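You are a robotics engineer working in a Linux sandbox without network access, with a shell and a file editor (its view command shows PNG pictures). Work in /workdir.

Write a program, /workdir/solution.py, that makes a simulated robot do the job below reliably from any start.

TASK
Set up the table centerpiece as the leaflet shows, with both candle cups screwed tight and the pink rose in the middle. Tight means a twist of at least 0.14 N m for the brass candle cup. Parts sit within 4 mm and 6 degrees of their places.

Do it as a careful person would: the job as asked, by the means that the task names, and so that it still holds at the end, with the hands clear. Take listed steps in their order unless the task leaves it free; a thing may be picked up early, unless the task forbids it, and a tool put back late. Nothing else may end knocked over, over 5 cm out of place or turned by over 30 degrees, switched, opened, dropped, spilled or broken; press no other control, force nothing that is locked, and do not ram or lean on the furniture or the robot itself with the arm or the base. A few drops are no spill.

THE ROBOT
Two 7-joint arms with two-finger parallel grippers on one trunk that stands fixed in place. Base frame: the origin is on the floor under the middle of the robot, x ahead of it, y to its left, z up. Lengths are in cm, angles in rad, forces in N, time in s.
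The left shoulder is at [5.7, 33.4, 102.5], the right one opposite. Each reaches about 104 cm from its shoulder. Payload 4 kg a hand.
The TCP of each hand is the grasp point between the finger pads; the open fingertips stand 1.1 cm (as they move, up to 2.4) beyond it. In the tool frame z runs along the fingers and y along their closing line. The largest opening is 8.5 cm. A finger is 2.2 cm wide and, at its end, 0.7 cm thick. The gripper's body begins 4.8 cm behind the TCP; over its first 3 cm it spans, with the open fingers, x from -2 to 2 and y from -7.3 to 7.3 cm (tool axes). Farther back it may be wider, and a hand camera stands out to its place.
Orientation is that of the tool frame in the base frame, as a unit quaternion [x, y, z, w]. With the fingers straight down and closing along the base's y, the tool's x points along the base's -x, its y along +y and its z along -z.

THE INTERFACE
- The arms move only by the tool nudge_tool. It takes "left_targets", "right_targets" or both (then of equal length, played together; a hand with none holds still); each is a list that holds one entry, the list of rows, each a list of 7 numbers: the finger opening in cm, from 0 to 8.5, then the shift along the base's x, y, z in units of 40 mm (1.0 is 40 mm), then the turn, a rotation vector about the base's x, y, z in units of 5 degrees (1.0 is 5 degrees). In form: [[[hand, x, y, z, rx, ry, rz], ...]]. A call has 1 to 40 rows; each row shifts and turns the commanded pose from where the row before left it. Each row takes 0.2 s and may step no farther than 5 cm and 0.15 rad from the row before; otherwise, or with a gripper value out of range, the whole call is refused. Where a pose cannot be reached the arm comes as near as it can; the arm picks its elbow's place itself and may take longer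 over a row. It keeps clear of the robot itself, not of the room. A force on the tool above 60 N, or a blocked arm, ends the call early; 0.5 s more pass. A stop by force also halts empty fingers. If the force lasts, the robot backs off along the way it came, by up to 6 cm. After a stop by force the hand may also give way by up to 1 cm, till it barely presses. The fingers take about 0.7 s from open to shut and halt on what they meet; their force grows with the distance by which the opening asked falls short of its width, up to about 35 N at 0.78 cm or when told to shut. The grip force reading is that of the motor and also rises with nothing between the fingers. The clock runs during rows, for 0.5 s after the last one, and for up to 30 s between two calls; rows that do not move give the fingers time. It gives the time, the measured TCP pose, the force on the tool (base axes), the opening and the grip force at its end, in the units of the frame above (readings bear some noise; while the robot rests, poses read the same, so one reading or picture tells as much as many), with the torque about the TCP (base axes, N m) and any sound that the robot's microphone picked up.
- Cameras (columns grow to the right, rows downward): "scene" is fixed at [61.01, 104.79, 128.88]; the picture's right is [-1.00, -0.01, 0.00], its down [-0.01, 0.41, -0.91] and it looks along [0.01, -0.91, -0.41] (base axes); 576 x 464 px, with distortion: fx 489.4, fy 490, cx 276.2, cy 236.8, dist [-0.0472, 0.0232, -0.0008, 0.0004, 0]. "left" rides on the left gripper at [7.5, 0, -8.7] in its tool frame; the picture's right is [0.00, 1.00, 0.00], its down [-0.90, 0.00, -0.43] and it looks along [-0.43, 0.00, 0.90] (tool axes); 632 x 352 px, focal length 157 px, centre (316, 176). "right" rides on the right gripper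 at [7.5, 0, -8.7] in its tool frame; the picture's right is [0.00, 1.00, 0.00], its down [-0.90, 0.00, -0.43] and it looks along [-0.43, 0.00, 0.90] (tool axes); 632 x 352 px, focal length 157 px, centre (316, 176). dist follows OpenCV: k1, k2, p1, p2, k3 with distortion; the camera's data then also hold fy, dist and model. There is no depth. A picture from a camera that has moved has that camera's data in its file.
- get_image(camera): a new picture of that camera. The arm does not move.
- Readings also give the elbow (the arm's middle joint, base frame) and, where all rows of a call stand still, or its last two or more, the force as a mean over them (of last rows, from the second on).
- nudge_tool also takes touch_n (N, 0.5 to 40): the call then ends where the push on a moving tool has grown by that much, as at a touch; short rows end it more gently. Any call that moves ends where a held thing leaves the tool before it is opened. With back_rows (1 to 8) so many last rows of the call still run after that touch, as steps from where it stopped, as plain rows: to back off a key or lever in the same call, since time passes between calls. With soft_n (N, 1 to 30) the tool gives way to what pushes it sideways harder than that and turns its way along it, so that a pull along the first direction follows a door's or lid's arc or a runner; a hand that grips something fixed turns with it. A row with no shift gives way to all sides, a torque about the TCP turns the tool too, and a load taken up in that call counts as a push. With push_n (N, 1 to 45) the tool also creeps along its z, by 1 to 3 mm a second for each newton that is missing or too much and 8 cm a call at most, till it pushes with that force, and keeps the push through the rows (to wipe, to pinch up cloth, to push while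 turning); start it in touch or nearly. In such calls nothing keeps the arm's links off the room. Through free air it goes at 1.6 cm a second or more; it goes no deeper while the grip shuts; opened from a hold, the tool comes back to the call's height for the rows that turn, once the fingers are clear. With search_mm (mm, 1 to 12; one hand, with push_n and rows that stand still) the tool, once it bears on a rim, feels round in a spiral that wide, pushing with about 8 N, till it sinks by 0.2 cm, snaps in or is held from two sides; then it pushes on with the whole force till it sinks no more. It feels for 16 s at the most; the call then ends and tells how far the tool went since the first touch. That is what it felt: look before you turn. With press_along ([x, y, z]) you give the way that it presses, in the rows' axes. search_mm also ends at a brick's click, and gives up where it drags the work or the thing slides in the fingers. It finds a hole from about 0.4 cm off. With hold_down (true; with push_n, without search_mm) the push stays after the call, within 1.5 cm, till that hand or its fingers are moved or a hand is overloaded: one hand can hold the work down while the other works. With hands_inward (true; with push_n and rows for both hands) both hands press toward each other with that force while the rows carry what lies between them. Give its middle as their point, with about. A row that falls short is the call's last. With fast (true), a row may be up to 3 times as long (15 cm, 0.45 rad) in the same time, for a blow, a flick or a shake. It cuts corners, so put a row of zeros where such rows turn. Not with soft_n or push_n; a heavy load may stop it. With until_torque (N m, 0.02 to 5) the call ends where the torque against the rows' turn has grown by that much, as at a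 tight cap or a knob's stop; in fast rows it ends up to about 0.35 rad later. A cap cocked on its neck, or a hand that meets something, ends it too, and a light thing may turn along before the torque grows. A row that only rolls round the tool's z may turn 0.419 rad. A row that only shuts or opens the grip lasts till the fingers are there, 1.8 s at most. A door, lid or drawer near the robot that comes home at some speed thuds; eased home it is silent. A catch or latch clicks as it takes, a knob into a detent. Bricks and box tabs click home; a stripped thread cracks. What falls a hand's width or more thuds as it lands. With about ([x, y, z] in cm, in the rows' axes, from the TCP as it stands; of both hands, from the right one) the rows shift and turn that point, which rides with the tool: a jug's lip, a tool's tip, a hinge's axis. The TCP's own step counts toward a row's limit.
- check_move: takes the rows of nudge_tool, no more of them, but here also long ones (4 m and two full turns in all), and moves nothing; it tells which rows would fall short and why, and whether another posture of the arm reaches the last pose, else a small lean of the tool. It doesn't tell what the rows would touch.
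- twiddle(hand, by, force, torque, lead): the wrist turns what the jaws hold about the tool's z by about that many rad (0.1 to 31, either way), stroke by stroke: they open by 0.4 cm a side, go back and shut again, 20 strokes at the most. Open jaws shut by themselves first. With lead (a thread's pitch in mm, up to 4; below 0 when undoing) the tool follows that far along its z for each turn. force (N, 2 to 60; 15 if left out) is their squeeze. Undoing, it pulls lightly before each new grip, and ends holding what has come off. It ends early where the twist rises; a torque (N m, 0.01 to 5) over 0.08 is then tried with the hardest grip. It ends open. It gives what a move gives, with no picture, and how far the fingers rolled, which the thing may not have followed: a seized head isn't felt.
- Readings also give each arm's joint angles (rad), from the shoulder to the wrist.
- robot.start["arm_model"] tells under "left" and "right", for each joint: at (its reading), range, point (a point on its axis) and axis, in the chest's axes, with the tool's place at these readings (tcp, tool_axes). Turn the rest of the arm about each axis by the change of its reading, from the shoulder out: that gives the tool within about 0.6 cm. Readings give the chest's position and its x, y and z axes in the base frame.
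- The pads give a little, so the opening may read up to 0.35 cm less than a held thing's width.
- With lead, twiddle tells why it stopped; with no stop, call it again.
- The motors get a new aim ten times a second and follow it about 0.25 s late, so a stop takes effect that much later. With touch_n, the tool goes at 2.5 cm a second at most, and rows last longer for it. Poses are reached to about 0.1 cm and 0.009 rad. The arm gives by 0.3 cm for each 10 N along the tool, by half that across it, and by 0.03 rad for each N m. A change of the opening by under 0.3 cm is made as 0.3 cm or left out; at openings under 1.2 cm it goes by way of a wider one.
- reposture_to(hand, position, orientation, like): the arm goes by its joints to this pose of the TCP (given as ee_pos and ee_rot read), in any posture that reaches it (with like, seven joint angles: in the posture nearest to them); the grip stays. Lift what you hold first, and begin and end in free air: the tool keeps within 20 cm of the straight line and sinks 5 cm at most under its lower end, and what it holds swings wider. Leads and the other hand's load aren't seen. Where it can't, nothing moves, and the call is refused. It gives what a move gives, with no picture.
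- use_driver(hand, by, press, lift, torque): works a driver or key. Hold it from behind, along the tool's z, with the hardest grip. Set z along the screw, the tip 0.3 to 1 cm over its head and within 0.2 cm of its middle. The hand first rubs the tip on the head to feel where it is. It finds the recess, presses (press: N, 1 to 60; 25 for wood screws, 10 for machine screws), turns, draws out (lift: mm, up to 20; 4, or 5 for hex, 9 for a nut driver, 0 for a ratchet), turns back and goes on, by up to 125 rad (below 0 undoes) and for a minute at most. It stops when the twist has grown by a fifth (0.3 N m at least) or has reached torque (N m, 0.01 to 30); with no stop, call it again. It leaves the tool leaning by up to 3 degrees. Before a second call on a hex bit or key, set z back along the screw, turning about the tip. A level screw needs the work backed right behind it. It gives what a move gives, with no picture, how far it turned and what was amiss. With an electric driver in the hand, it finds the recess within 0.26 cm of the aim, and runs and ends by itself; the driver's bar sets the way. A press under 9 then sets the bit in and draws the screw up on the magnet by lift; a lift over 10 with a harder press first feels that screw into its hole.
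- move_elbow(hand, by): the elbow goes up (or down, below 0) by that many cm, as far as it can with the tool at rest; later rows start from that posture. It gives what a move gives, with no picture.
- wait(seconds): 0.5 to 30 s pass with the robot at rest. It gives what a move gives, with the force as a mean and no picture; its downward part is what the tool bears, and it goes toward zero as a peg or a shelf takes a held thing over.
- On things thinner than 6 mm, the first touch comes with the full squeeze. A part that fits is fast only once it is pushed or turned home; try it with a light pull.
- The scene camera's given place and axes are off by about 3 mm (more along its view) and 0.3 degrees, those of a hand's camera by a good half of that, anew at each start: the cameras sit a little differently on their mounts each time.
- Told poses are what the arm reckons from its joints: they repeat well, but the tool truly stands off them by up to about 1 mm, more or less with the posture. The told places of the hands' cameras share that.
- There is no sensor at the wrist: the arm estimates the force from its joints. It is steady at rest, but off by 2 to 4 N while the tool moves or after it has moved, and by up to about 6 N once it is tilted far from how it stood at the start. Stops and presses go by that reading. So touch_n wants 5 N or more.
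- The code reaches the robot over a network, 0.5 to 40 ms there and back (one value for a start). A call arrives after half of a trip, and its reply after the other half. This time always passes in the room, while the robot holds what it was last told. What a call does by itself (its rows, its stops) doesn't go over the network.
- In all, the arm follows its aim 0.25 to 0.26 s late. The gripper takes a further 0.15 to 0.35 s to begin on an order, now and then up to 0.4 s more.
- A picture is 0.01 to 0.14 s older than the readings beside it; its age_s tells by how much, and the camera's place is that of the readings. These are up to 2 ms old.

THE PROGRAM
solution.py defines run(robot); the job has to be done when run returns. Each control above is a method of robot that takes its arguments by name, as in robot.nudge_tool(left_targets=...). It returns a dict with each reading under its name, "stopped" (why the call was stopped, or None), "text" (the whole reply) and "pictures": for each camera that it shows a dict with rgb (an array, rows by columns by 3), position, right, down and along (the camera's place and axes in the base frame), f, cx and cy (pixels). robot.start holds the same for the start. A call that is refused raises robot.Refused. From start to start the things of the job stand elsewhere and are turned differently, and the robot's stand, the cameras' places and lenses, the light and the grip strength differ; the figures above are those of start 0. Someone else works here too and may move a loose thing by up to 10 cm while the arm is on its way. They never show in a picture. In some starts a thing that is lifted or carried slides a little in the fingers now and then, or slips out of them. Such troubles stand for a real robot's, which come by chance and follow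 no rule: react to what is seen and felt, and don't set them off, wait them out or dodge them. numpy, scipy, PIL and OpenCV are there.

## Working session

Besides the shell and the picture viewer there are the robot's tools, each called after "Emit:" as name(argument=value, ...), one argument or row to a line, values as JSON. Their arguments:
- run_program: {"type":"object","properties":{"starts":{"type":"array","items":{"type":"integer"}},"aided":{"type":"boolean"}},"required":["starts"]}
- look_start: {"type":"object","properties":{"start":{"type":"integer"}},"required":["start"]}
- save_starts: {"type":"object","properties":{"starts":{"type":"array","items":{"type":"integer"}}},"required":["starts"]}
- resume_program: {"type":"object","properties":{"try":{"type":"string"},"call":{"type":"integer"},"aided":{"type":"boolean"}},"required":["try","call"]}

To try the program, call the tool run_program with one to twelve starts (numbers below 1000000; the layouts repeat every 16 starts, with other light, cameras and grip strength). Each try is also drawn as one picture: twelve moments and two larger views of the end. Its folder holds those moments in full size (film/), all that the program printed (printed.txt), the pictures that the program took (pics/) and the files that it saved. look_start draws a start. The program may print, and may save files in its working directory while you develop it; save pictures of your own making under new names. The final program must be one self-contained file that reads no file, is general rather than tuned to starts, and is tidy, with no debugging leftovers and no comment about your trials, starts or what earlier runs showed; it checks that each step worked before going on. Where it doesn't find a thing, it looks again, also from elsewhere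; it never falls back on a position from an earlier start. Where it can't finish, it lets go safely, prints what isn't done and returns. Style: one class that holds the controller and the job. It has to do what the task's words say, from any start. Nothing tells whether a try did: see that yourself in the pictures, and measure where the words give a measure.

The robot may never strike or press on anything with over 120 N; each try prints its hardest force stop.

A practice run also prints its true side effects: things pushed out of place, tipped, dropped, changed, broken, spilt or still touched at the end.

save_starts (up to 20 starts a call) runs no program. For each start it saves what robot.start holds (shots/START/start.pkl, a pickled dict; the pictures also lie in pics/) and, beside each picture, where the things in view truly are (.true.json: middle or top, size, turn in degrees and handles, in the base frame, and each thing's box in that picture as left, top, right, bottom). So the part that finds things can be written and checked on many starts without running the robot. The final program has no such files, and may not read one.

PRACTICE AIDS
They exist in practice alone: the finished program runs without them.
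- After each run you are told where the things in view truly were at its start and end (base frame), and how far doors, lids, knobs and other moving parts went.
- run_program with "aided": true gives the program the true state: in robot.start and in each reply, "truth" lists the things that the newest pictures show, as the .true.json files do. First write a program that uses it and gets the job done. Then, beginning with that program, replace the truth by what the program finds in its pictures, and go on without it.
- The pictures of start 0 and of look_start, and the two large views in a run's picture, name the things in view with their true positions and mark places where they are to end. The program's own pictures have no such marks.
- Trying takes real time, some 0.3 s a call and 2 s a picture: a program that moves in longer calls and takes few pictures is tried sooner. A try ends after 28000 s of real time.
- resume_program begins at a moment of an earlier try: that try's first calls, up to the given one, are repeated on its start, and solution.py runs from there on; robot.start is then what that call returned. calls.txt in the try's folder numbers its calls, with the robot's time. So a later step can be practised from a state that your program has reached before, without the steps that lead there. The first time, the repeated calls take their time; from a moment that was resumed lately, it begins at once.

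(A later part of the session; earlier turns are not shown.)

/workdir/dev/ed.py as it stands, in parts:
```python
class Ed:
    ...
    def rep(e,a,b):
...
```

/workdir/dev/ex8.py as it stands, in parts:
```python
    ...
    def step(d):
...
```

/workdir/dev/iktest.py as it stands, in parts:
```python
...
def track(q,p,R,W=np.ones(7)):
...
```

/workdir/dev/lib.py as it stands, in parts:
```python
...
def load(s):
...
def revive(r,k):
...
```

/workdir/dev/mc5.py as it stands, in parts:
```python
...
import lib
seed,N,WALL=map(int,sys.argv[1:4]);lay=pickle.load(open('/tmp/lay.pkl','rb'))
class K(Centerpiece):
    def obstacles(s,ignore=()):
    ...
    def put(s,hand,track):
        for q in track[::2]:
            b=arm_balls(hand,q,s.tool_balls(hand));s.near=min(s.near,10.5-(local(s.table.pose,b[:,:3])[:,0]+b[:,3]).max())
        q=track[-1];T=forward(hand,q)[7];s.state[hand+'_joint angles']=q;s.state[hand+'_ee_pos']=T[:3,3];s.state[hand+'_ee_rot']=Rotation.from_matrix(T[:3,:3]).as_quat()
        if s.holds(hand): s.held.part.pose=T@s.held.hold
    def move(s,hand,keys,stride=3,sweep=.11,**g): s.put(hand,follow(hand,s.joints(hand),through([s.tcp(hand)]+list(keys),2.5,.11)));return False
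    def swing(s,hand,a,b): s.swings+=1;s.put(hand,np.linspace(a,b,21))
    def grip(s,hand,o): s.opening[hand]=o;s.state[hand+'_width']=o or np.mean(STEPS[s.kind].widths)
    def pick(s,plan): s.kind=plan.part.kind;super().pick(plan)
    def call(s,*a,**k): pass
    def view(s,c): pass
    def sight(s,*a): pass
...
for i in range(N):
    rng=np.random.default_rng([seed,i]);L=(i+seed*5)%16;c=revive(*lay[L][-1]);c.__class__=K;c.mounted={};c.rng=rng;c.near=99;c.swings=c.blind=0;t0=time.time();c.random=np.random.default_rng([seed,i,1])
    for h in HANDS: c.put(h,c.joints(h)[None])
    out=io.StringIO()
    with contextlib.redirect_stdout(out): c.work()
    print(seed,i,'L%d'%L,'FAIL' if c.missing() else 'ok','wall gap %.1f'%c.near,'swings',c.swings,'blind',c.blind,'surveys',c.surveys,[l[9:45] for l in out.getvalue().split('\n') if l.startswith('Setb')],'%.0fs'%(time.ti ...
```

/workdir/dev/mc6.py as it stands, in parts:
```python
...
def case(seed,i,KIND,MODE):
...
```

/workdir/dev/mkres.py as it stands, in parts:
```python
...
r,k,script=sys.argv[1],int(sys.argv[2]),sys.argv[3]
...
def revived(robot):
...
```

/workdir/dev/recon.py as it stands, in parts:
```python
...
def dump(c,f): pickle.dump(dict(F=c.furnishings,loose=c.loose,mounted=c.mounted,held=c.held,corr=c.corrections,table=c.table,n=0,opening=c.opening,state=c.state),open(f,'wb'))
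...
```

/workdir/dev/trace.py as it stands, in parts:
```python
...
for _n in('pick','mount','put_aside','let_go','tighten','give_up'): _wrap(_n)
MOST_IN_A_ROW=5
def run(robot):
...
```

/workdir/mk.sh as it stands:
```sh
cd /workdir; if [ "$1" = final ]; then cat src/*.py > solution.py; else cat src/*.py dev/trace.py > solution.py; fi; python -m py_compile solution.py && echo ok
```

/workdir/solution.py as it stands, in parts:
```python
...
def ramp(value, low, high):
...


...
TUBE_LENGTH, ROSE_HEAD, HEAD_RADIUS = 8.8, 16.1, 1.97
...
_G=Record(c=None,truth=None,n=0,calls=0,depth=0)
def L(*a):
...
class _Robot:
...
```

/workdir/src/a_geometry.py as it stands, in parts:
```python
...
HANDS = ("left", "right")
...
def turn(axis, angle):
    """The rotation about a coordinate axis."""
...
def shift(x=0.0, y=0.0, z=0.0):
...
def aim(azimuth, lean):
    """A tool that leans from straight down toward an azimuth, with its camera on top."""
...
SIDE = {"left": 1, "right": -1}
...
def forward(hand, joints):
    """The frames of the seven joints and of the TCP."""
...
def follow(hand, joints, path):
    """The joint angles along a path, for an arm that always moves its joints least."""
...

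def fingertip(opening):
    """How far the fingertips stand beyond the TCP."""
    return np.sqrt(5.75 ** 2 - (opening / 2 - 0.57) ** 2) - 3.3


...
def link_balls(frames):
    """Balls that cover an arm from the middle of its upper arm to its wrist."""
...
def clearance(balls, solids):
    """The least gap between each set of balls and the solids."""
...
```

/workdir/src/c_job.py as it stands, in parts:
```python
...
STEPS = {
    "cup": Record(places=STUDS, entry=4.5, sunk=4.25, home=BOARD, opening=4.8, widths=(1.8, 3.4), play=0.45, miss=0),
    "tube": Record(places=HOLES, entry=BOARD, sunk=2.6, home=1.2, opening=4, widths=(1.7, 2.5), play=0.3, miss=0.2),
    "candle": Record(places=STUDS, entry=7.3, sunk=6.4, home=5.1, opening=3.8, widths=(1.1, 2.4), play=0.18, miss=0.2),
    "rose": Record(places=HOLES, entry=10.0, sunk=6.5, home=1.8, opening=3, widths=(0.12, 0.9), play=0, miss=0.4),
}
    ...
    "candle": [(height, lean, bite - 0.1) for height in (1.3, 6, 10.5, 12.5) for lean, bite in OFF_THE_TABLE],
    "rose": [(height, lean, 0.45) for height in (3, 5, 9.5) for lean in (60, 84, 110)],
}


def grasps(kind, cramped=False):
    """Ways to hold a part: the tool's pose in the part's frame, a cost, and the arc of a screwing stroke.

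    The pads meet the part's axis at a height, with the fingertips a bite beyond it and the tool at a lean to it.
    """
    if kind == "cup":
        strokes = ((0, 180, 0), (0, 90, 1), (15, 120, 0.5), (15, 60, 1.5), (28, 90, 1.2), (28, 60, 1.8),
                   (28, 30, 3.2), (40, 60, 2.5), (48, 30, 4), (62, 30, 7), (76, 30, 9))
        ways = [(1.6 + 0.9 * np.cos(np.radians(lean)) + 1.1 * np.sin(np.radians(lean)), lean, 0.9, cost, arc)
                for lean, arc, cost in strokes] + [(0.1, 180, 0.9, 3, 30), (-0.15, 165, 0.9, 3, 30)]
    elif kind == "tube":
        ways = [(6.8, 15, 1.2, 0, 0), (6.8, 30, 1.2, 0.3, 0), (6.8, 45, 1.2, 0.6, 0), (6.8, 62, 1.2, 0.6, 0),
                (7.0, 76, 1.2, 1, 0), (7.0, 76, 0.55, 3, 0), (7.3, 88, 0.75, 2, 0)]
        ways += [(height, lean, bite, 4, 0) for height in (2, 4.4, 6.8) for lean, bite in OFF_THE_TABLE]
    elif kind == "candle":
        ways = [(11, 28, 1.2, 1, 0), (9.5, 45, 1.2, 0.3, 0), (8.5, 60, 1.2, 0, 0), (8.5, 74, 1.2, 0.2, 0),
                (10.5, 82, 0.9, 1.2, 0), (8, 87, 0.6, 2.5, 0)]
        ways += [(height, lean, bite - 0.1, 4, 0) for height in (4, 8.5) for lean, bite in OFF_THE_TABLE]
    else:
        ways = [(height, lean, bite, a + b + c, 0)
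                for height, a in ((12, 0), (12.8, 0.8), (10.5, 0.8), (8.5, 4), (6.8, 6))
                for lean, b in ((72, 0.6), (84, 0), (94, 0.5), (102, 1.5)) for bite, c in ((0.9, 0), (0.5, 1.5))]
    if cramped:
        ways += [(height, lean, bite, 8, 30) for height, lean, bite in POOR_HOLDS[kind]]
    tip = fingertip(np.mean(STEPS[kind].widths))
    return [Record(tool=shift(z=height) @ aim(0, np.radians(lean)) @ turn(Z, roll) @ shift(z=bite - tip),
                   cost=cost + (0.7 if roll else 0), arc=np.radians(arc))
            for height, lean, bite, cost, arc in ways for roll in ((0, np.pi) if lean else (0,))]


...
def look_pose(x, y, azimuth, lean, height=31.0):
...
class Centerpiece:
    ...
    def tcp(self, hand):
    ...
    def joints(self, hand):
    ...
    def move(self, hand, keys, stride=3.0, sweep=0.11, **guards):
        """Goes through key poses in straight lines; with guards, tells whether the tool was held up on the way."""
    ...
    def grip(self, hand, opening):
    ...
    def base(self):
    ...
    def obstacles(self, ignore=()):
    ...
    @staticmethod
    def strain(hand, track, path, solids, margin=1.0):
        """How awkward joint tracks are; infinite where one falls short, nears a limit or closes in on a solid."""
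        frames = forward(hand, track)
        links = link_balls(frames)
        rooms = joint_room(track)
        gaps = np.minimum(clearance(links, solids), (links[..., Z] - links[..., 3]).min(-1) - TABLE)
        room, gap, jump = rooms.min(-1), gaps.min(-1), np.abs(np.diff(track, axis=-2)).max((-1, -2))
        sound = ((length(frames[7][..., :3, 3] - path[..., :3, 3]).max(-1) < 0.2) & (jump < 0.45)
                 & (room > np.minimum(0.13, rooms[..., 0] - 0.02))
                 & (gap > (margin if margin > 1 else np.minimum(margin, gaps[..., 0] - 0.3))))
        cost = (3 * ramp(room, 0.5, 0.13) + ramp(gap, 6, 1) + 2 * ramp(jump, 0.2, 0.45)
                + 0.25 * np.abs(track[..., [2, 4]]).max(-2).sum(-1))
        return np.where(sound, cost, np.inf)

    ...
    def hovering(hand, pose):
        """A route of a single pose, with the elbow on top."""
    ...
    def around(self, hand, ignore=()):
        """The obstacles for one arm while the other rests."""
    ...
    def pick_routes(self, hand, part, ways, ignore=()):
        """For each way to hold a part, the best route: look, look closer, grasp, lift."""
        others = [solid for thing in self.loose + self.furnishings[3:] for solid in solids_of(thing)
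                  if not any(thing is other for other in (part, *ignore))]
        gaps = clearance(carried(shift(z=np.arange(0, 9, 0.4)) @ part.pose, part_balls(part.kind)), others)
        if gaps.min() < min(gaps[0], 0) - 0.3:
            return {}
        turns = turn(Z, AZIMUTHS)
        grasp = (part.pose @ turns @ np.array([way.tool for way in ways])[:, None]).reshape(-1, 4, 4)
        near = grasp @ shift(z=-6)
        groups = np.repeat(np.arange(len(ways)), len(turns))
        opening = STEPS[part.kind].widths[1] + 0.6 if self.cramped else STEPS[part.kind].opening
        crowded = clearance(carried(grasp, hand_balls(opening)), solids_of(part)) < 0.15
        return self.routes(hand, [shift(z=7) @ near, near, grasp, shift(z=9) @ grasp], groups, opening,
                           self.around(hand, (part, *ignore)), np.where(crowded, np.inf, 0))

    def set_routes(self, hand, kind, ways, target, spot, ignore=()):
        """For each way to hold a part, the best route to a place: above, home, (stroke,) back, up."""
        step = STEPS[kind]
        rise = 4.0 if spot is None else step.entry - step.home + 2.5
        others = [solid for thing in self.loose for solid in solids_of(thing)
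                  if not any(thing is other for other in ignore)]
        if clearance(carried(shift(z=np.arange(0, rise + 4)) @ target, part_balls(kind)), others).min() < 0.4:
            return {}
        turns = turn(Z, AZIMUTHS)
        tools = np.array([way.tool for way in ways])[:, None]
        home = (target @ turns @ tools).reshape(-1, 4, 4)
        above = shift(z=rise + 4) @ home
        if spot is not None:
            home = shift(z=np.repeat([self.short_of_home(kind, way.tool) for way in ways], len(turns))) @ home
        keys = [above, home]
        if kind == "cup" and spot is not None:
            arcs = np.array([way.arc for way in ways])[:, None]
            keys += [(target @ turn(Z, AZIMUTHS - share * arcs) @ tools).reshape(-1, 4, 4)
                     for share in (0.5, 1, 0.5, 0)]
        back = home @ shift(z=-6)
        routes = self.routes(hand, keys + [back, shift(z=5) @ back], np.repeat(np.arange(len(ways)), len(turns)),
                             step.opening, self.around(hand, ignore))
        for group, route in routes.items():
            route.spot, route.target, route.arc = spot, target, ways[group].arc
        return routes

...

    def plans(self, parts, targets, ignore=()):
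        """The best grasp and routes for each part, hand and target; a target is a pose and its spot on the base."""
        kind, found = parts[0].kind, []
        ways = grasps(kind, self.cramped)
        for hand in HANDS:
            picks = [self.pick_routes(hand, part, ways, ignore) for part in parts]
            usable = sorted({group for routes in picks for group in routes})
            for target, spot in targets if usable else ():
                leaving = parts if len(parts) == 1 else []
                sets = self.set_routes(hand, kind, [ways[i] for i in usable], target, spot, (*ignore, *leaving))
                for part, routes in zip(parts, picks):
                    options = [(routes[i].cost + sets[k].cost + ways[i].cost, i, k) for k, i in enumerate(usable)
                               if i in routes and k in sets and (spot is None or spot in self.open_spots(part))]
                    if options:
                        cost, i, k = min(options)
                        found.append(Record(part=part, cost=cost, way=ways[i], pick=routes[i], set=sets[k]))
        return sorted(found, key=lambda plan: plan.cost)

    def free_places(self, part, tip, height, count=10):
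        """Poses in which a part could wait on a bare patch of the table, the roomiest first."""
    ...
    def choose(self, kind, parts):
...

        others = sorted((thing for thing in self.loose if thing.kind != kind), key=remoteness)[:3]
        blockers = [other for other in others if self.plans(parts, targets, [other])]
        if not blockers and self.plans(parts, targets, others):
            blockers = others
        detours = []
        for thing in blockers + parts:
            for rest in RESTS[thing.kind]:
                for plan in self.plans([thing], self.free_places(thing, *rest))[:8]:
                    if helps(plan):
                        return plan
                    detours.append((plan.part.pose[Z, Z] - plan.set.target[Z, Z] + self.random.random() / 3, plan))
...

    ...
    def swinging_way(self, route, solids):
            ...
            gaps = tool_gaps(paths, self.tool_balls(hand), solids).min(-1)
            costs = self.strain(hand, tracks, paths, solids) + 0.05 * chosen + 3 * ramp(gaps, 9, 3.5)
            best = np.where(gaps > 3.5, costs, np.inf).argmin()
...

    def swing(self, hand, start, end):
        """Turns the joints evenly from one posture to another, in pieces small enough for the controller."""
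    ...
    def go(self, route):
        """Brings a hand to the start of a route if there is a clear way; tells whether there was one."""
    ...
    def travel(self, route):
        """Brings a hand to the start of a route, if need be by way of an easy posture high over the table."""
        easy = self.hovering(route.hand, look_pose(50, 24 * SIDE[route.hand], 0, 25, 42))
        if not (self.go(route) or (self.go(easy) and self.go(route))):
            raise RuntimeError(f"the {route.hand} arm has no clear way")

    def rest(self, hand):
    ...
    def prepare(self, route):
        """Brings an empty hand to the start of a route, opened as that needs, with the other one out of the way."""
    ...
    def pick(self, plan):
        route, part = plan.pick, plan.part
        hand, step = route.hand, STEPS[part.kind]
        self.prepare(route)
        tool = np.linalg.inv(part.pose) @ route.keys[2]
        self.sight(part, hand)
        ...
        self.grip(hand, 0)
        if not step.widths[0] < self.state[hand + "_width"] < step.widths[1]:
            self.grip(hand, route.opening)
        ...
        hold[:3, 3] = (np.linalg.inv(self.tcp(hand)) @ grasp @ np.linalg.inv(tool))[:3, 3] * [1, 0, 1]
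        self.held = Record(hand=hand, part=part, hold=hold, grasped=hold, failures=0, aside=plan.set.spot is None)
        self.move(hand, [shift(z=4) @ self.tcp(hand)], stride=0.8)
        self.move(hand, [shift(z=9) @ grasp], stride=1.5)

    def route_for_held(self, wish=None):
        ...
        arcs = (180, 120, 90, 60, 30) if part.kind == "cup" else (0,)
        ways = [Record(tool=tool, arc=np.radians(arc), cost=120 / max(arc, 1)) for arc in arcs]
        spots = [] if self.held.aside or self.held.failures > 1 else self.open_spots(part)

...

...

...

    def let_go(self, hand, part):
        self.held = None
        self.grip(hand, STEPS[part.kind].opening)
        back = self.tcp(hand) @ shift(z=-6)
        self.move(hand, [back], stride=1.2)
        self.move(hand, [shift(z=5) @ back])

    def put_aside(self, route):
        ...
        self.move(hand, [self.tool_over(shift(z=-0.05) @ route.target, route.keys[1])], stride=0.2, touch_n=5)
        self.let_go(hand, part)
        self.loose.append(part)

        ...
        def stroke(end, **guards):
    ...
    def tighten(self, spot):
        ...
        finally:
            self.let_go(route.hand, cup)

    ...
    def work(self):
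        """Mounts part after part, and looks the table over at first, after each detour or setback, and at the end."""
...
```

View /workdir/v/a.png

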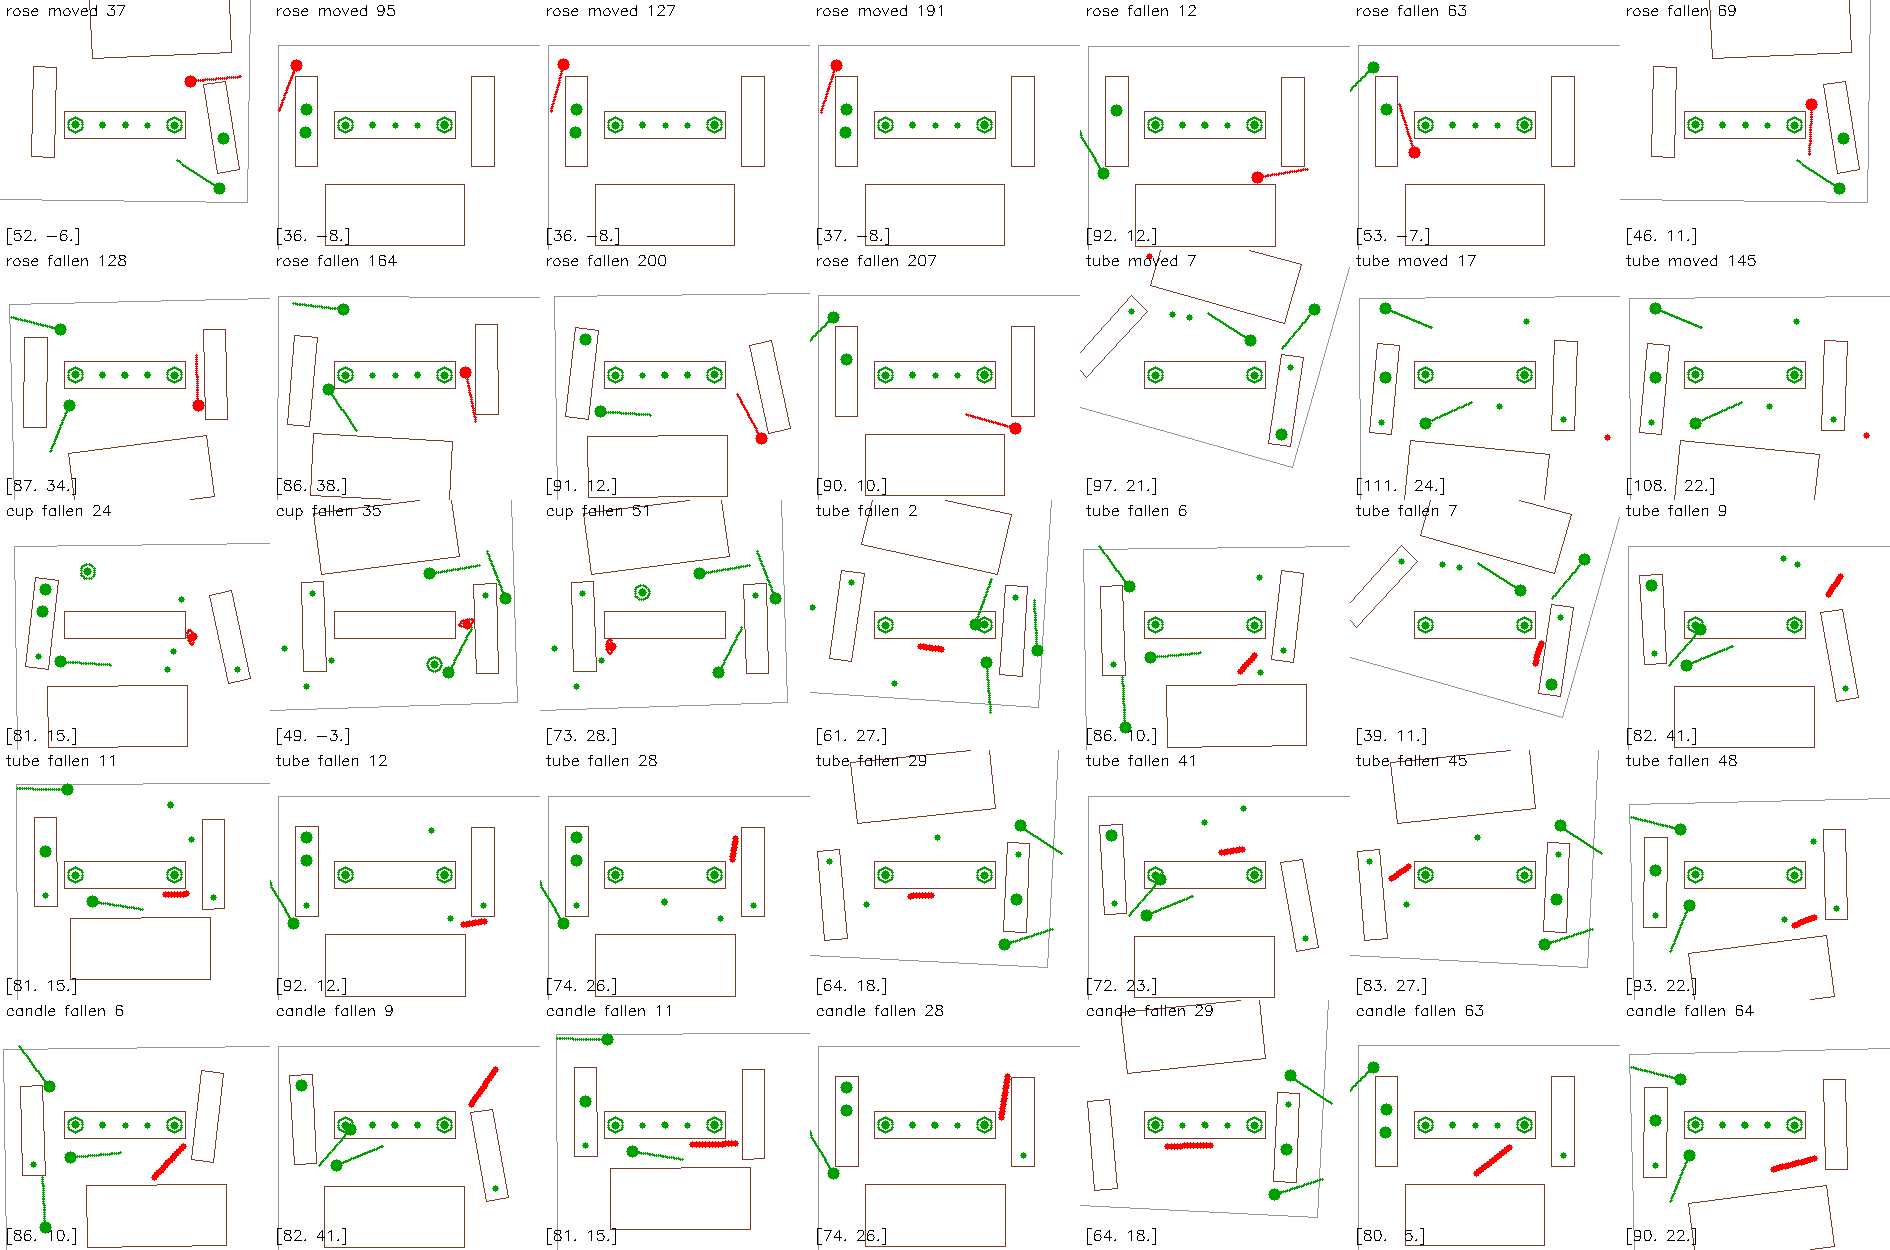

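```bash
cd /workdir/dev && cat > u9.py <<'EOF'
import sys;sys.argv=['x','0','0','rose','moved']
from mc6 import *
import lib
C=[(1,i,'rose','moved') for i in (37, 95, 127, 191)]+[(1,i,'rose','fallen') for i in (12, 63, 69, 128, 164, 200, 207)]+[None]
def mk(ways,w):
    tip=fingertip(w)
    return [Record(tool=shift(z=h)@aim(0,np.radians(l))@turn(Z,r)@shift(z=b-tip),cost=0,arc=0) for h,l,b in ways for r in (0,np.pi)]
fine=mk([(h,l,.3) for h in (2,3,4,5,6,7.6,9.5,11.3,13) for l in (60,72,84,97,110)],.5)
head=mk([(16.2,l,b) for l in (20,45,70,90,110) for b in (.4,1.)],3.9)
for a in C:
    if a: c,p,L=case(*a)
    else: c=revive('r081_start346',900);p=c.loose[0]
    c.streak=3;oth=[t for t in c.loose if t is not p]
    STEPS['rose'].widths=(.12,.9);A=[len(c.pick_routes(h,p,fine,oth)) for h in HANDS]
    STEPS['rose'].widths=(.12,4.5);B=[len(c.pick_routes(h,p,head,oth)) for h in HANDS]
    print(a,'fine',A,'head',B)
EOF
python u9.py
```

```text
(1, 37, 'rose', 'moved') fine [0, 0] head [16, 12]
(1, 95, 'rose', 'moved') fine [0, 0] head [12, 16]
(1, 127, 'rose', 'moved') fine [0, 0] head [10, 16]
(1, 191, 'rose', 'moved') fine [0, 0] head [10, 16]
(1, 12, 'rose', 'fallen') fine [1, 0] head [0, 0]
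(1, 63, 'rose', 'fallen') fine [0, 0] head [3, 7]
(1, 69, 'rose', 'fallen') fine [8, 8] head [7, 8]
(1, 128, 'rose', 'fallen') fine [0, 0] head [0, 0]
(1, 164, 'rose', 'fallen') fine [0, 0] head [0, 0]
(1, 200, 'rose', 'fallen') fine [0, 0] head [0, 0]
(1, 207, 'rose', 'fallen') fine [0, 0] head [0, 0]
None fine [0, 6] head [6, 12]
```

```bash
cd /workdir && cp -r src dev/src_v5 && cat dev/ed.py && PYTHONPATH=dev python - <<'EOF'
from ed import Ed
with Ed('src/a_geometry.py') as e:
    e.rep('''def fingertip(opening):''','''def agility(joints):
    """How far a posture is from those in which a small move of the tool can swing the elbow far round."""
    shoulder, wrist = np.abs(joints[..., 1]), np.abs(joints[..., 5])
    return np.minimum(np.hypot(wrist, np.minimum(shoulder, np.abs(np.cos(joints[..., 4])))),
                      np.hypot(shoulder, np.cos(joints[..., 2])))


def fingertip(opening):''')
with Ed('src/c_job.py') as e:
    e.rep('''    def strain(hand, track, path, solids, margin=1.0):
        """How awkward joint tracks are; infinite where one falls short, nears a limit or closes in on a solid."""
''','''    def strain(hand, track, path, solids, margin=1.0, by_joints=False):
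        """How awkward joint tracks are; infinite where one falls short, nears a limit or closes in on a solid.

        Unless the arm is driven by its joints, it also has to stay agile, or it may not keep to the track.
        """
''')
    e.rep('''        room, gap, jump = rooms.min(-1), gaps.min(-1), np.abs(np.diff(track, axis=-2)).max((-1, -2))
''','''        room, gap, jump = rooms.min(-1), gaps.min(-1), np.abs(np.diff(track, axis=-2)).max((-1, -2))
        agile = agility(track) + by_joints
''')
    e.rep('''                 & (room > np.minimum(0.13, rooms[..., 0] - 0.02))
''','''                 & (room > np.minimum(0.13, rooms[..., 0] - 0.02))
                 & (agile.min(-1) > np.minimum(0.28, agile[..., 0] - 0.03))
''')
    e.rep('''        cost = (3 * ramp(room, 0.5, 0.13) + ramp(gap, 6, 1) + 2 * ramp(jump, 0.2, 0.45)
                + 0.25 * np.abs(track[..., [2, 4]]).max(-2).sum(-1))''','''        cost = (3 * ramp(room, 0.5, 0.13) + ramp(gap, 6, 1) + 2 * ramp(jump, 0.2, 0.45)
                + 2 * ramp(agile.min(-1), 0.5, 0.25) + 0.25 * np.abs(track[..., [2, 4]]).max(-2).sum(-1))''')
    e.rep('''costs = self.strain(hand, tracks, paths, solids) + 0.05 * chosen + 3 * ramp(gaps, 9, 3.5)''','''costs = self.strain(hand, tracks, paths, solids, by_joints=True) + 0.05 * chosen + 3 * ramp(gaps, 9, 3.5)''')
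    e.rep('''        """Brings a hand to the start of a route, if need be by way of an easy posture high over the table."""
        easy = self.hovering(route.hand, look_pose(50, 24 * SIDE[route.hand], 0, 25, 42))
        if not (self.go(route) or (self.go(easy) and self.go(route))):
            raise RuntimeError(f"the {route.hand} arm has no clear way")
''','''        """Brings a hand to the start of a route, if need be by way of an easy posture, or of raising the elbow."""
        easy = self.hovering(route.hand, look_pose(50, 24 * SIDE[route.hand], 0, 25, 42))
        for _ in range(3):
            if self.go(route) or (self.go(easy) and self.go(route)):
                return
            self.call("move_elbow", hand=route.hand, by=10)
        raise RuntimeError(f"the {route.hand} arm has no clear way")
''')
    # the bloom hold
    e.rep('''    "rose": [(height, lean, 0.45) for height in (3, 5, 9.5) for lean in (60, 84, 110)],
}
''','''    "rose": [(height, lean, 0.4) for height in (3, 4, 5, 9.5) for lean in (60, 84, 110)],
}
# A rose whose stem the fingers cannot get round is taken by its bloom, but only to lay it down elsewhere.
BLOOM = Record(opening=5.4, widths=(3.0, 4.5))
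BLOOM_HOLDS = [(ROSE_HEAD, lean, bite, cost, 0) for lean in (20, 45, 70, 90, 110) for bite, cost in ((1.1, 0), (0.6, 2))]
''')
    e.rep('''    """Ways to hold a part: the tool's pose in the part's frame, a cost, and the arc of a screwing stroke.

    The pads meet the part's axis at a height, with the fingertips a bite beyond it and the tool at a lean to it.
    """
''','''    """The ways to hold a kind of part."""
''')
    e.rep('''    tip = fingertip(np.mean(STEPS[kind].widths))
    return [Record(tool=shift(z=height) @ aim(0, np.radians(lean)) @ turn(Z, roll) @ shift(z=bite - tip),
                   cost=cost + (0.7 if roll else 0), arc=np.radians(arc))
            for height, lean, bite, cost, arc in ways for roll in ((0, np.pi) if lean else (0,))]
''','''    return ways_of(ways, STEPS[kind])
''')
    e.rep('''def grasps(kind, cramped=False):''','''def ways_of(holds, jaws):
    """Ways to hold a part: the tool's pose in its frame, a cost, the arc of a screwing stroke, and the openings.

    The pads meet the part's axis at a height, with the fingertips a bite beyond it and the tool at a lean to it.
    """
    tip = fingertip(np.mean(jaws.widths))
    return [Record(tool=shift(z=height) @ aim(0, np.radians(lean)) @ turn(Z, roll) @ shift(z=bite - tip),
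                   cost=cost + (0.7 if roll else 0), arc=np.radians(arc), jaws=jaws)
            for height, lean, bite, cost, arc in holds for roll in ((0, np.pi) if lean else (0,))]


def grasps(kind, cramped=False):''')
    e.rep('''        opening = STEPS[part.kind].widths[1] + 0.6 if self.cramped else STEPS[part.kind].opening
''','''        opening = ways[0].jaws.widths[1] + 0.6 if self.cramped else ways[0].jaws.opening
''')
    e.rep('''                             step.opening, self.around(hand, ignore))''','''                             ways[0].jaws.opening, self.around(hand, ignore))''')
    e.rep('''    def plans(self, parts, targets, ignore=()):
        """The best grasp and routes for each part, hand and target; a target is a pose and its spot on the base."""
        kind, found = parts[0].kind, []
        ways = grasps(kind, self.cramped)
''','''    def plans(self, parts, targets, ignore=(), ways=None):
        """The best grasp and routes for each part, hand and target; a target is a pose and its spot on the base."""
        kind, found = parts[0].kind, []
        ways = ways or grasps(kind, self.cramped)
''')
    e.rep('''                for plan in self.plans([thing], self.free_places(thing, *rest))[:8]:
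''','''                places = self.free_places(thing, *rest)
                plans = self.plans([thing], places)
                if not plans and thing.kind == "rose" and self.streak > 1:
                    plans = self.plans([thing], places, ways=ways_of(BLOOM_HOLDS, BLOOM))
                for plan in plans[:8]:
''')
    e.rep('''        hand, step = route.hand, STEPS[part.kind]
        self.prepare(route)
''','''        hand, jaws = route.hand, plan.way.jaws
        self.prepare(route)
''')
    e.rep('''        if not step.widths[0] < self.state[hand + "_width"] < step.widths[1]:''','''        if not jaws.widths[0] < self.state[hand + "_width"] < jaws.widths[1]:''')
    e.rep('''        self.held = Record(hand=hand, part=part, hold=hold, grasped=hold, failures=0, aside=plan.set.spot is None)
''','''        self.held = Record(hand=hand, part=part, jaws=jaws, hold=hold, grasped=hold, failures=0,
                           aside=plan.set.spot is None)
''')
    e.rep('''        ways = [Record(tool=tool, arc=np.radians(arc), cost=120 / max(arc, 1)) for arc in arcs]''','''        ways = [Record(tool=tool, arc=np.radians(arc), cost=120 / max(arc, 1), jaws=self.held.jaws) for arc in arcs]''')
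    e.rep('''    def let_go(self, hand, part):
        self.held = None
        self.grip(hand, STEPS[part.kind].opening)
        back = self.tcp(hand) @ shift(z=-6)
        self.move(hand, [back], stride=1.2)
        self.move(hand, [shift(z=5) @ back])
''','''    def let_go(self, route):
        self.held = None
        self.grip(route.hand, route.opening)
        back = self.tcp(route.hand) @ shift(z=-6)
        self.move(route.hand, [back], stride=1.2)
        self.move(route.hand, [shift(z=5) @ back])
''')
    e.rep('''        self.let_go(hand, part)
        self.loose.append(part)''','''        self.let_go(route)
        self.loose.append(part)''')
    e.rep('''            self.let_go(hand, part)
        if not self.sits''','''            self.let_go(route)
        if not self.sits''')
    e.rep('''            self.let_go(route.hand, cup)''','''            self.let_go(route)''')
EOF
sh mk.sh final; awk 'length>120' solution.py
cat > /tmp/s1.py <<'EOF'
def run(robot):
    rb=_Robot(robot);_G.c=c=revived(rb)
    c.opening={h:round(c.state[h+'_width'],1) for h in HANDS}
    oc=c.call
    def call(control,**k):
        oc(control,**k)
        for h in HANDS:
            if k.get('hand')==h or h+'_targets' in k: L('   J',control,c.joints(h),'E',np.array(c.state[h+'_elbow']),'like',np.array(k.get('like',[])))
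    c.call=call
    try: c.work()
    except Exception: print(_tb.format_exc()[-900:])
EOF
python dev/mkres.py r081_start343 445 /tmp/s1.py trace
```

```text
class Ed:
    def __init__(e,p): e.p='/workdir/'+p; e.s=open(e.p).read()
    def rep(e,a,b):
        assert e.s.count(a)==1,(e.s.count(a),a); e.s=e.s.replace(a,b)
    def cut(e,a,b,new):
        assert e.s.count(a)==1,(e.s.count(a),a); i=e.s.index(a); j=e.s.index(b,i); e.s=e.s[:i]+new+e.s[j:]
    def __enter__(e): return e
    def __exit__(e,t,*a):
        if t is None: open(e.p,'w').write(e.s)
ok
BLOOM_HOLDS = [(ROSE_HEAD, lean, bite, cost, 0) for lean in (20, 45, 70, 90, 110) for bite, cost in ((1.1, 0), (0.6, 2))]
/workdir/runs/r081_start343/snap0445.pkl
```

Emit:
resume_program(
  try="081_start343",
  call=445,
)

```text
start 343: the program ran to its end; ended at 1149 s after 240 calls; force stops 0; side effects: none; picture: runs/085_start343/film.png
truly, at the start (base frame, cm): centerpiece base middle [56.5, 23.8, 76.2], turned -119.0 degrees; glass tube vase middle [74.5, 19.1, 78.4], turned 128.0 degrees; white silk rose middle [28.7, 11.9, 83.4], turned -127.0 degrees; glass tube vase middle [77.9, 23.2, 78.4], turned 95.0 degrees; pink silk rose middle [65.3, 9.6, 75.2], turned -63.0 degrees; glass tube vase middle [91.6, 27.4, 78.4], turned 14.0 degrees; white silk rose middle [54.9, -9.3, 75.2], turned 23.0 degrees; red taper candle middle [84.9, 34.1, 82.7], turned -162.0 degrees; red taper candle middle [45.5, -0.8, 82.7], turned -127.0 degrees; brass candle cup middle [46.8, 33.7, 75.8], turned -51.0 degrees; brass candle cup middle [36.0, 25.8, 75.8], turned 49.0 degrees; rose holder middle [37.1, 5.6, 75.8], turned -127.0 degrees
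truly, at the end (base frame, cm): centerpiece base middle [56.4, 23.9, 76.2], turned -119.0 degrees; glass tube vase middle [53.0, 17.7, 79.6], turned 118.0 degrees; white silk rose middle [60.2, 30.4, 84.6], turned 140.0 degrees; glass tube vase middle [59.9, 29.9, 79.6], turned 72.0 degrees; pink silk rose middle [56.9, 24.2, 84.6], turned 102.0 degrees; glass tube vase middle [56.4, 23.9, 79.6], turned -45.0 degrees; white silk rose middle [53.5, 17.7, 84.6], turned 96.0 degrees; red taper candle middle [48.8, 10.4, 86.6], turned 104.0 degrees; red taper candle middle [64.0, 37.4, 86.6], turned -67.0 degrees; brass candle cup middle [48.8, 10.4, 79.5], turned -8.0 degrees; brass candle cup middle [64.0, 37.4, 79.5], turned 88.0 degrees
The centerpiece is set up.
```

```bash
cd /workdir && cut -c1-200 runs/085_start343/log.txt | grep -v pic | head -20
```

```text
 802.1 #0  > survey 
 805.0 #1   . r move_elbow  [54.62 26.21 95.47] w3.00 F [2.4 0.4 1.1] T [-0.36  0.18  0.18]  
 805.0 #1      J move_elbow [ 1.6   1.03  0.99  1.73 -3.03  0.46  2.2 ] E [  5.8    3.42 123.62] like []
 808.5 #2   . r 9  [ 54.52  26.25 119.42] w3.00 F [2.5 0.8 0.7] T [-0.02 -0.1   0.1 ]  
 808.5 #2      J nudge_tool [ 1.44  0.52  0.66  1.45 -2.42 -0.12  2.06] E [  9.52 -12.1  138.82] like []
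 810.3 #3   . r reposture_to  [ 56.98  22.46 120.67] w3.00 F [1.6 0.3 1.2] T [-0.24  0.03  0.19]  
 810.3 #3      J reposture_to [ 1.34  0.45  0.63  1.52 -2.39  0.01  2.04] E [ 11.   -14.91 140.09] like [ 1.35  0.46  0.64  1.52 -2.35 -0.    2.  ]
 811.9 #4   . r reposture_to  [ 57.29  19.31 120.8 ] w3.00 F [2.5 0.4 1.4] T [-0.35  0.08  0.4 ]  
 811.9 #4      J reposture_to [ 1.25  0.38  0.59  1.6  -1.99  0.12  1.67] E [ 11.79 -17.9  141.3 ] like [ 1.22  0.38  0.55  1.6  -2.    0.1   1.68]
 813.5 #5   . r reposture_to  [ 55.98  16.19 119.72] w3.00 F [ 3.4 -0.6  1.4] T [-0.21  0.17  0.38]  
 813.5 #5      J reposture_to [ 1.08  0.3   0.44  1.67 -1.65  0.18  1.37] E [ 12.51 -22.02 142.59] like [ 1.09  0.3   0.46  1.67 -1.65  0.2   1.37]
 815.3 #6   . r reposture_to  [ 53.41  12.36 117.38] w3.00 F [ 3.3 -0.5  2.1] T [-0.17  0.24  0.29]  
 815.3 #6      J reposture_to [ 0.95  0.23  0.34  1.75 -1.31  0.28  1.07] E [ 12.11 -25.49 143.41] like [ 0.97  0.23  0.37  1.75 -1.29  0.3   1.05]
 817.0 #7   . r reposture_to  [ 50.33   7.37 114.07] w3.00 F [ 0.9 -0.5  1.5] T [-0.1   0.18  0.17]  
 817.0 #7      J reposture_to [ 0.83  0.15  0.27  1.82 -0.95  0.4   0.74] E [ 10.8  -28.49 144.03] like [ 0.84  0.15  0.27  1.82 -0.94  0.4   0.73]
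 818.9 #8   . r reposture_to  [ 47.27   0.82 110.31] w3.00 F [ 1.7 -0.3  1.4] T [-0.01  0.28  0.2 ]  
 818.9 #8      J reposture_to [ 0.77  0.07  0.25  1.89 -0.61  0.5   0.43] E [  8.8  -31.09 144.39] like [ 0.71  0.08  0.18  1.89 -0.59  0.5   0.41]
 820.6 #9   . r reposture_to  [ 44.78  -7.54 106.97] w3.00 F [ 2.7 -0.4 -0.3] T [-0.11  0.66  0.03]  
 820.6 #9      J reposture_to [ 0.77 -0.01  0.28  1.98 -0.25  0.59  0.1 ] E [  6.28 -33.49 144.61] like [ 0.58  0.    0.09  1.97 -0.24  0.6   0.09]
 822.3 #10   . r reposture_to  [ 43.05 -17.27 105.02] w3.00 F [ 0.4 -1.2  0.5] T [ 0.06  0.13 -0.01]  
```

```bash
cd /workdir && PYTHONPATH=dev python - <<'EOF'
from ed import Ed
with Ed('src/c_job.py') as e:
    e.rep('''BLOOM_HOLDS = [(ROSE_HEAD, lean, bite, cost, 0) for lean in (20, 45, 70, 90, 110) for bite, cost in ((1.1, 0), (0.6, 2))]
''','''BLOOM_HOLDS = [(ROSE_HEAD, lean, bite, cost, 0)
               for lean in (20, 45, 70, 90, 110) for bite, cost in ((1.1, 0), (0.6, 2))]
''')
with Ed('dev/mc5.py') as e:
    e.rep('''    def swing(s,hand,a,b): s.swings+=1;s.put(hand,np.linspace(a,b,21))
''','''    def swing(s,hand,a,b):
        s.swings+=1;T=forward(hand,b)[7];b=follow(hand,b+s.rng.normal(0,.06,7),np.array([T,T]))[-1];s.put(hand,np.linspace(a,b,21))
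''')
    e.rep('''    def call(s,*a,**k): pass
''','''    def call(s,c,**k):
        if c=='move_elbow': print('Setback: ELBOW')
''')
    e.rep('''        q=track[-1];T''','''        s.gap=min(s.gap,clearance(link_balls(forward(hand,track)),s.obstacles()).min());s.agile=min(s.agile,9)
        q=track[-1];T''')
    e.rep("c.near=99;","c.near=c.gap=c.agile=99;")
    e.rep("'wall gap %.1f'%c.near,","'link gap %.1f'%c.gap,")
    e.rep("lay=pickle.load(open('/tmp/lay.pkl','rb'))","lay=pickle.load(open('/tmp/lay.pkl','rb'))\nlay[16]=[('r081_start343',0)];lay[17]=[('r081_start346',0)]")
    e.rep("L=(i+seed*5)%16","L=(i+seed*5)%18")
    e.rep("    for h in HANDS: c.put(h,c.joints(h)[None])","    if L>15: c.state=revive(*lay[0][-1]).state\n    for h in HANDS: c.put(h,c.joints(h)[None])")
EOF
cd dev; (nohup python mc5.py 0 18 1 > /tmp/m0.txt 2>&1 &); (nohup python mc5.py 1 18 1 > /tmp/m1.txt 2>&1 &)
cd ..; grep -n "get_image" runs/081_start346/calls.txt | awk '$1+0>780 && $1+0<850' | tr '\n' ';'
cat > /tmp/s1.py <<'EOF'
def run(robot):
    rb=_Robot(robot);_G.c=c=revived(rb)
    c.opening={h:round(c.state[h+'_width'],1) for h in HANDS}
    try: c.work()
    except Exception: print(_tb.format_exc()[-900:])
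    _pk.dump(_G.pics,open('views.pkl','wb'))
EOF
sed -i 's/^MOST_IN_A_ROW=5/MOST_IN_A_ROW=7/' dev/trace.py
python dev/mkres.py r081_start346 900 /tmp/s1.py trace
```

```text
786:786 1224.8 s get_image;787:787 1224.8 s get_image;788:788 1224.9 s get_image;797:797 1242.8 s get_image;800:800 1246.2 s get_image;803:803 1249.6 s get_image;806:806 1253.2 s get_image;809:809 1257.4 s get_image;813:813 1262.8 s get_image;816:816 1266.7 s get_image;819:819 1270.0 s get_image;822:822 1273.4 s get_image;825:825 1277.2 s get_image;828:828 1280.7 s get_image;831:831 1284.5 s get_image;834:834 1288.2 s get_image;836:836 1291.3 s get_image;839:839 1307.4 s get_image;842:842 1310.6 s get_image;845:845 1314.3 s get_image;848:848 1318.1 s get_image;/workdir/runs/r081_start346/snap0900.pkl
```

Emit:
resume_program(
  try="081_start346",
  call=836,
)

```text
start 346: the program ran to its end; ended at 1867 s after 375 calls; force stops 0; side effects: none; picture: runs/086_start346/film.png
truly, at the start (base frame, cm): centerpiece base middle [64.3, 12.0, 76.2], turned -135.0 degrees; glass tube vase middle [74.3, 49.4, 78.4], turned 178.0 degrees; white silk rose middle [29.5, 1.0, 74.8], turned 137.0 degrees; glass tube vase middle [83.7, 12.4, 78.4], turned -154.0 degrees; pink silk rose middle [60.9, -8.5, 75.2], turned -5.0 degrees; glass tube vase middle [96.9, 31.0, 78.4], turned 165.0 degrees; white silk rose middle [47.6, -1.2, 82.8], turned 103.0 degrees; red taper candle middle [90.5, 24.7, 82.7], turned -135.0 degrees; red taper candle middle [51.6, -14.1, 82.7], turned -135.0 degrees; brass candle cup middle [64.4, 39.5, 75.8], turned 135.0 degrees; brass candle cup middle [40.1, 12.9, 75.8], turned -159.0 degrees; rose holder middle [44.2, -6.7, 75.8], turned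 -135.0 degrees
truly, at the end (base frame, cm): centerpiece base middle [64.5, 12.1, 76.2], turned -135.0 degrees; glass tube vase middle [64.5, 12.1, 79.6], turned 152.0 degrees; white silk rose middle [69.9, 17.2, 84.6], turned 97.0 degrees; glass tube vase middle [59.6, 7.2, 79.6], turned -171.0 degrees; pink silk rose middle [64.9, 11.8, 84.6], turned -34.0 degrees; glass tube vase middle [69.4, 17.1, 79.6], turned 173.0 degrees; white silk rose middle [59.8, 6.7, 84.6], turned 111.0 degrees; red taper candle middle [53.5, 1.1, 86.6], turned 174.0 degrees; red taper candle middle [75.4, 23.1, 86.6], turned -90.0 degrees; brass candle cup middle [53.6, 1.1, 79.5], turned 49.0 degrees; brass candle cup middle [75.4, 23.1, 79.5], turned 102.0 degrees; rose holder middle [44.2, -6.7, 75.8], turned -135.0 degrees
Setback: no rose can be brought to its place.
Setback: no rose can be brought to its place.
The centerpiece is set up.
```

```bash
cd /workdir && cut -c1-200 runs/086_start346/log.txt | grep -v " pic " | grep -v "^ *[0-9.]* #[0-9]*  *\. " | head -80; cat /tmp/m0.txt /tmp/m1.txt
```

```text
1291.3 #0  > survey 
1342.4 #42   > sits 
1342.4 #42   < sits True rose@[70.01 17.23 84.72] t3.5 sup0.69 cpu2.5
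1342.4 #42   > sits 
1342.4 #42   < sits True rose@[59.98  6.66 84.77] t4.6 sup0.69 cpu2.1
1342.4 #42   > sits 
1342.4 #42   < sits True candle@[75.54 23.17 86.61] t0.2 sup0.87 cpu0.7
1342.4 #42   > sits 
1342.4 #42   < sits True candle@[53.67  1.12 86.63] t0.3 sup0.87 cpu0.7
1342.4 #42   > sits 
1342.4 #42   < sits True tube@[64.7  12.1  79.42] t1.7 sup0.86 cpu0.7
1342.4 #42  < survey True
        base@[64.63 12.13 76.24] t0.0 sup0.75 sc0.54
        rack@[83.24 32.2  75.79] t0.0 sup0.93 sc0.69
        rack@[44.32 -6.72 75.79] t0.0 sup0.88 sc0.63
        leaflet@[84.   -8.   87.25] t0.0 sup-1.00 sc0.58
        rose@[ 55.34 -17.43  75.22] t84.1 sup0.80 P sc0.80
        cup@[53.71  1.14 79.44] t0.0 sup-1.00 sc0.00
        cup@[75.55 23.13 79.44] t0.0 sup-1.00 sc0.00
        tube@[59.7   7.17 79.59] t0.0 sup-1.00 sc0.00
        tube@[64.63 12.13 79.59] t0.0 sup0.86 sc0.00
        tube@[69.56 17.1  79.59] t0.0 sup-1.00 sc0.00
        candle@[53.71  1.14 86.59] t0.0 sup0.87 sc0.00
        candle@[75.55 23.13 86.59] t0.0 sup0.87 sc0.00
        rose@[59.7   7.17 84.59] t0.0 sup0.69 sc0.00
        rose@[69.56 17.1  84.59] t0.0 sup0.69 sc0.00 cpu14.7
1342.4 #42  > choose rose
1342.4 #42  ! choose RuntimeError('no rose can be brought to its place') 
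1342.4 #42  > survey 
1408.1 #84   > sits 
1408.1 #84   < sits True rose@[69.95 17.24 84.74] t3.5 sup0.71 cpu2.3
1408.1 #84   > sits 
1408.1 #84   < sits True rose@[59.95  6.66 84.74] t4.1 sup0.70 cpu2.2
1408.1 #84   > sits 
1408.1 #84   < sits True candle@[75.48 23.17 86.64] t0.2 sup0.92 cpu0.8
1408.1 #84   > sits 
1408.1 #84   < sits True candle@[53.64  1.1  86.65] t0.2 sup0.95 cpu0.7
1408.1 #84   > sits 
1408.1 #84   < sits True tube@[64.59 12.15 79.48] t1.0 sup0.85 cpu0.6
1408.1 #84  < survey True
        base@[64.57 12.12 76.24] t0.0 sup0.68 sc0.55
        rack@[83.2  32.2  75.78] t0.0 sup0.92 sc0.66
        rack@[44.26 -6.73 75.79] t0.0 sup0.90 sc0.63
        leaflet@[84.   -8.   87.25] t0.0 sup-1.00 sc0.59
        rose@[ 55.3  -17.45  75.22] t84.1 sup0.79 P sc0.76
        cup@[53.65  1.12 79.44] t0.0 sup-1.00 sc0.00
        cup@[75.5  23.11 79.44] t0.0 sup-1.00 sc0.00
        tube@[59.64  7.15 79.59] t0.0 sup-1.00 sc0.00
        tube@[64.58 12.12 79.59] t0.0 sup0.85 sc0.00
        tube@[69.51 17.08 79.59] t0.0 sup-1.00 sc0.00
        candle@[53.65  1.12 86.59] t0.0 sup0.95 sc0.00
        candle@[75.5  23.11 86.59] t0.0 sup0.92 sc0.00
        rose@[59.64  7.15 84.59] t0.0 sup0.70 sc0.00
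        rose@[69.51 17.08 84.59] t0.0 sup0.71 sc0.00 cpu14.1
1408.1 #84  > choose rose
1408.1 #84  ! choose RuntimeError('no rose can be brought to its place') 
1408.1 #84  > survey 
1477.2 #129   > sits 
1477.2 #129   < sits True rose@[70.02 17.23 84.73] t3.6 sup0.73 cpu2.4
1477.2 #129   > sits 
1477.2 #129   < sits True rose@[59.98  6.68 84.73] t4.3 sup0.72 cpu2.1
1477.2 #129   > sits 
1477.2 #129   < sits True candle@[75.52 23.19 86.6 ] t0.1 sup0.91 cpu0.7
1477.2 #129   > sits 
1477.2 #129   < sits True candle@[53.69  1.08 86.59] t0.1 sup0.90 cpu0.6
1477.2 #129   > sits 
1477.2 #129   < sits True tube@[64.66 12.17 79.44] t0.7 sup0.85 cpu0.6
1477.2 #129  < survey True
        base@[64.61 12.11 76.24] t0.0 sup0.68 sc0.56
        rack@[83.24 32.19 75.79] t0.0 sup0.93 sc0.70
        rack@[44.33 -6.74 75.8 ] t0.0 sup0.84 sc0.54
        leaflet@[84.   -8.   87.25] t0.0 sup-1.00 sc0.59
        rose@[ 55.3  -17.49  75.24] t84.3 sup0.78 P sc0.75
        cup@[53.69  1.11 79.44] t0.0 sup-1.00 sc0.00
        cup@[75.53 23.11 79.44] t0.0 sup-1.00 sc0.00
        tube@[59.67  7.14 79.59] t0.0 sup-1.00 sc0.00
        tube@[64.61 12.11 79.59] t0.0 sup0.85 sc0.00
        tube@[69.54 17.08 79.59] t0.0 sup-1.00 sc0.00
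        candle@[53.69  1.11 86.59] t0.0 sup0.90 sc0.00
        candle@[75.53 23.11 86.59] t0.0 sup0.91 sc0.00
0 0 L0 ok link gap 2.7 swings 8 blind 0 surveys 3 [] 56s
0 1 L1 ok link gap 3.1 swings 11 blind 0 surveys 4 [] 81s
0 2 L2 ok link gap 2.0 swings 14 blind 0 surveys 4 [] 64s
0 3 L3 ok link gap 2.3 swings 15 blind 0 surveys 3 [] 66s
0 4 L4 ok link gap 3.1 swings 10 blind 0 surveys 3 [] 61s
0 5 L5 ok link gap 3.6 swings 19 blind 0 surveys 3 [] 69s
0 6 L6 ok link gap 2.5 swings 7 blind 0 surveys 3 [] 54s
0 7 L7 ok link gap 3.1 swings 10 blind 0 surveys 3 [] 56s
0 8 L8 ok link gap 2.4 swings 10 blind 0 surveys 3 [] 65s
0 9 L9 ok link gap 3.4 swings 11 blind 0 surveys 4 [] 71s
0 10 L10 ok link gap 2.4 swings 15 blind 0 surveys 6 ['no rose can be brought to its place.', 'no rose can be brought to its place.', 'no rose can be brought to its place.'] 61s
0 11 L11 ok link gap 3.1 swings 10 blind 0 surveys 3 [] 71s
0 12 L12 ok link gap 2.9 swings 10 blind 0 surveys 3 [] 62s
0 13 L13 ok link gap 1.2 swings 10 blind 0 surveys 3 [] 69s
0 14 L14 ok link gap 2.0 swings 9 blind 0 surveys 3 [] 60s
0 15 L15 ok link gap 4.0 swings 9 blind 0 surveys 3 [] 61s
0 16 L16 ok link gap 2.9 swings 8 blind 0 surveys 3 [] 59s
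0 17 L17 ok link gap 4.3 swings 13 blind 0 surveys 3 [] 51s
1 0 L5 ok link gap 4.8 swings 19 blind 0 surveys 3 [] 70s
1 1 L6 ok link gap 1.2 swings 9 blind 0 surveys 3 [] 61s
1 2 L7 ok link gap 3.1 swings 10 blind 0 surveys 3 [] 62s
1 3 L8 ok link gap 2.3 swings 13 blind 0 surveys 3 [] 68s
1 4 L9 ok link gap 3.4 swings 11 blind 0 surveys 4 [] 69s
1 5 L10 ok link gap 3.2 swings 16 blind 0 surveys 6 ['no rose can be brought to its place.', 'no rose can be brought to its place.', 'no rose can be brought to its place.'] 58s
1 6 L11 ok link gap 2.4 swings 8 blind 0 surveys 3 [] 64s
1 7 L12 ok link gap 2.8 swings 10 blind 0 surveys 3 [] 55s
1 8 L13 ok link gap 1.2 swings 10 blind 0 surveys 3 [] 67s
1 9 L14 ok link gap 3.4 swings 9 blind 0 surveys 3 [] 61s
1 10 L15 ok link gap 4.0 swings 9 blind 0 surveys 3 [] 62s
1 11 L16 ok link gap 4.6 swings 8 blind 0 surveys 3 [] 61s
1 12 L17 ok link gap 4.0 swings 14 blind 0 surveys 3 [] 55s
1 13 L0 ok link gap 4.6 swings 7 blind 0 surveys 3 [] 60s
1 14 L1 ok link gap 3.4 swings 10 blind 0 surveys 3 [] 69s
1 15 L2 ok link gap 3.0 swings 14 blind 0 surveys 4 [] 61s
1 16 L3 ok link gap 2.2 swings 15 blind 0 surveys 3 [] 66s
1 17 L4 ok link gap 3.1 swings 11 blind 0 surveys 3 [] 59s
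```

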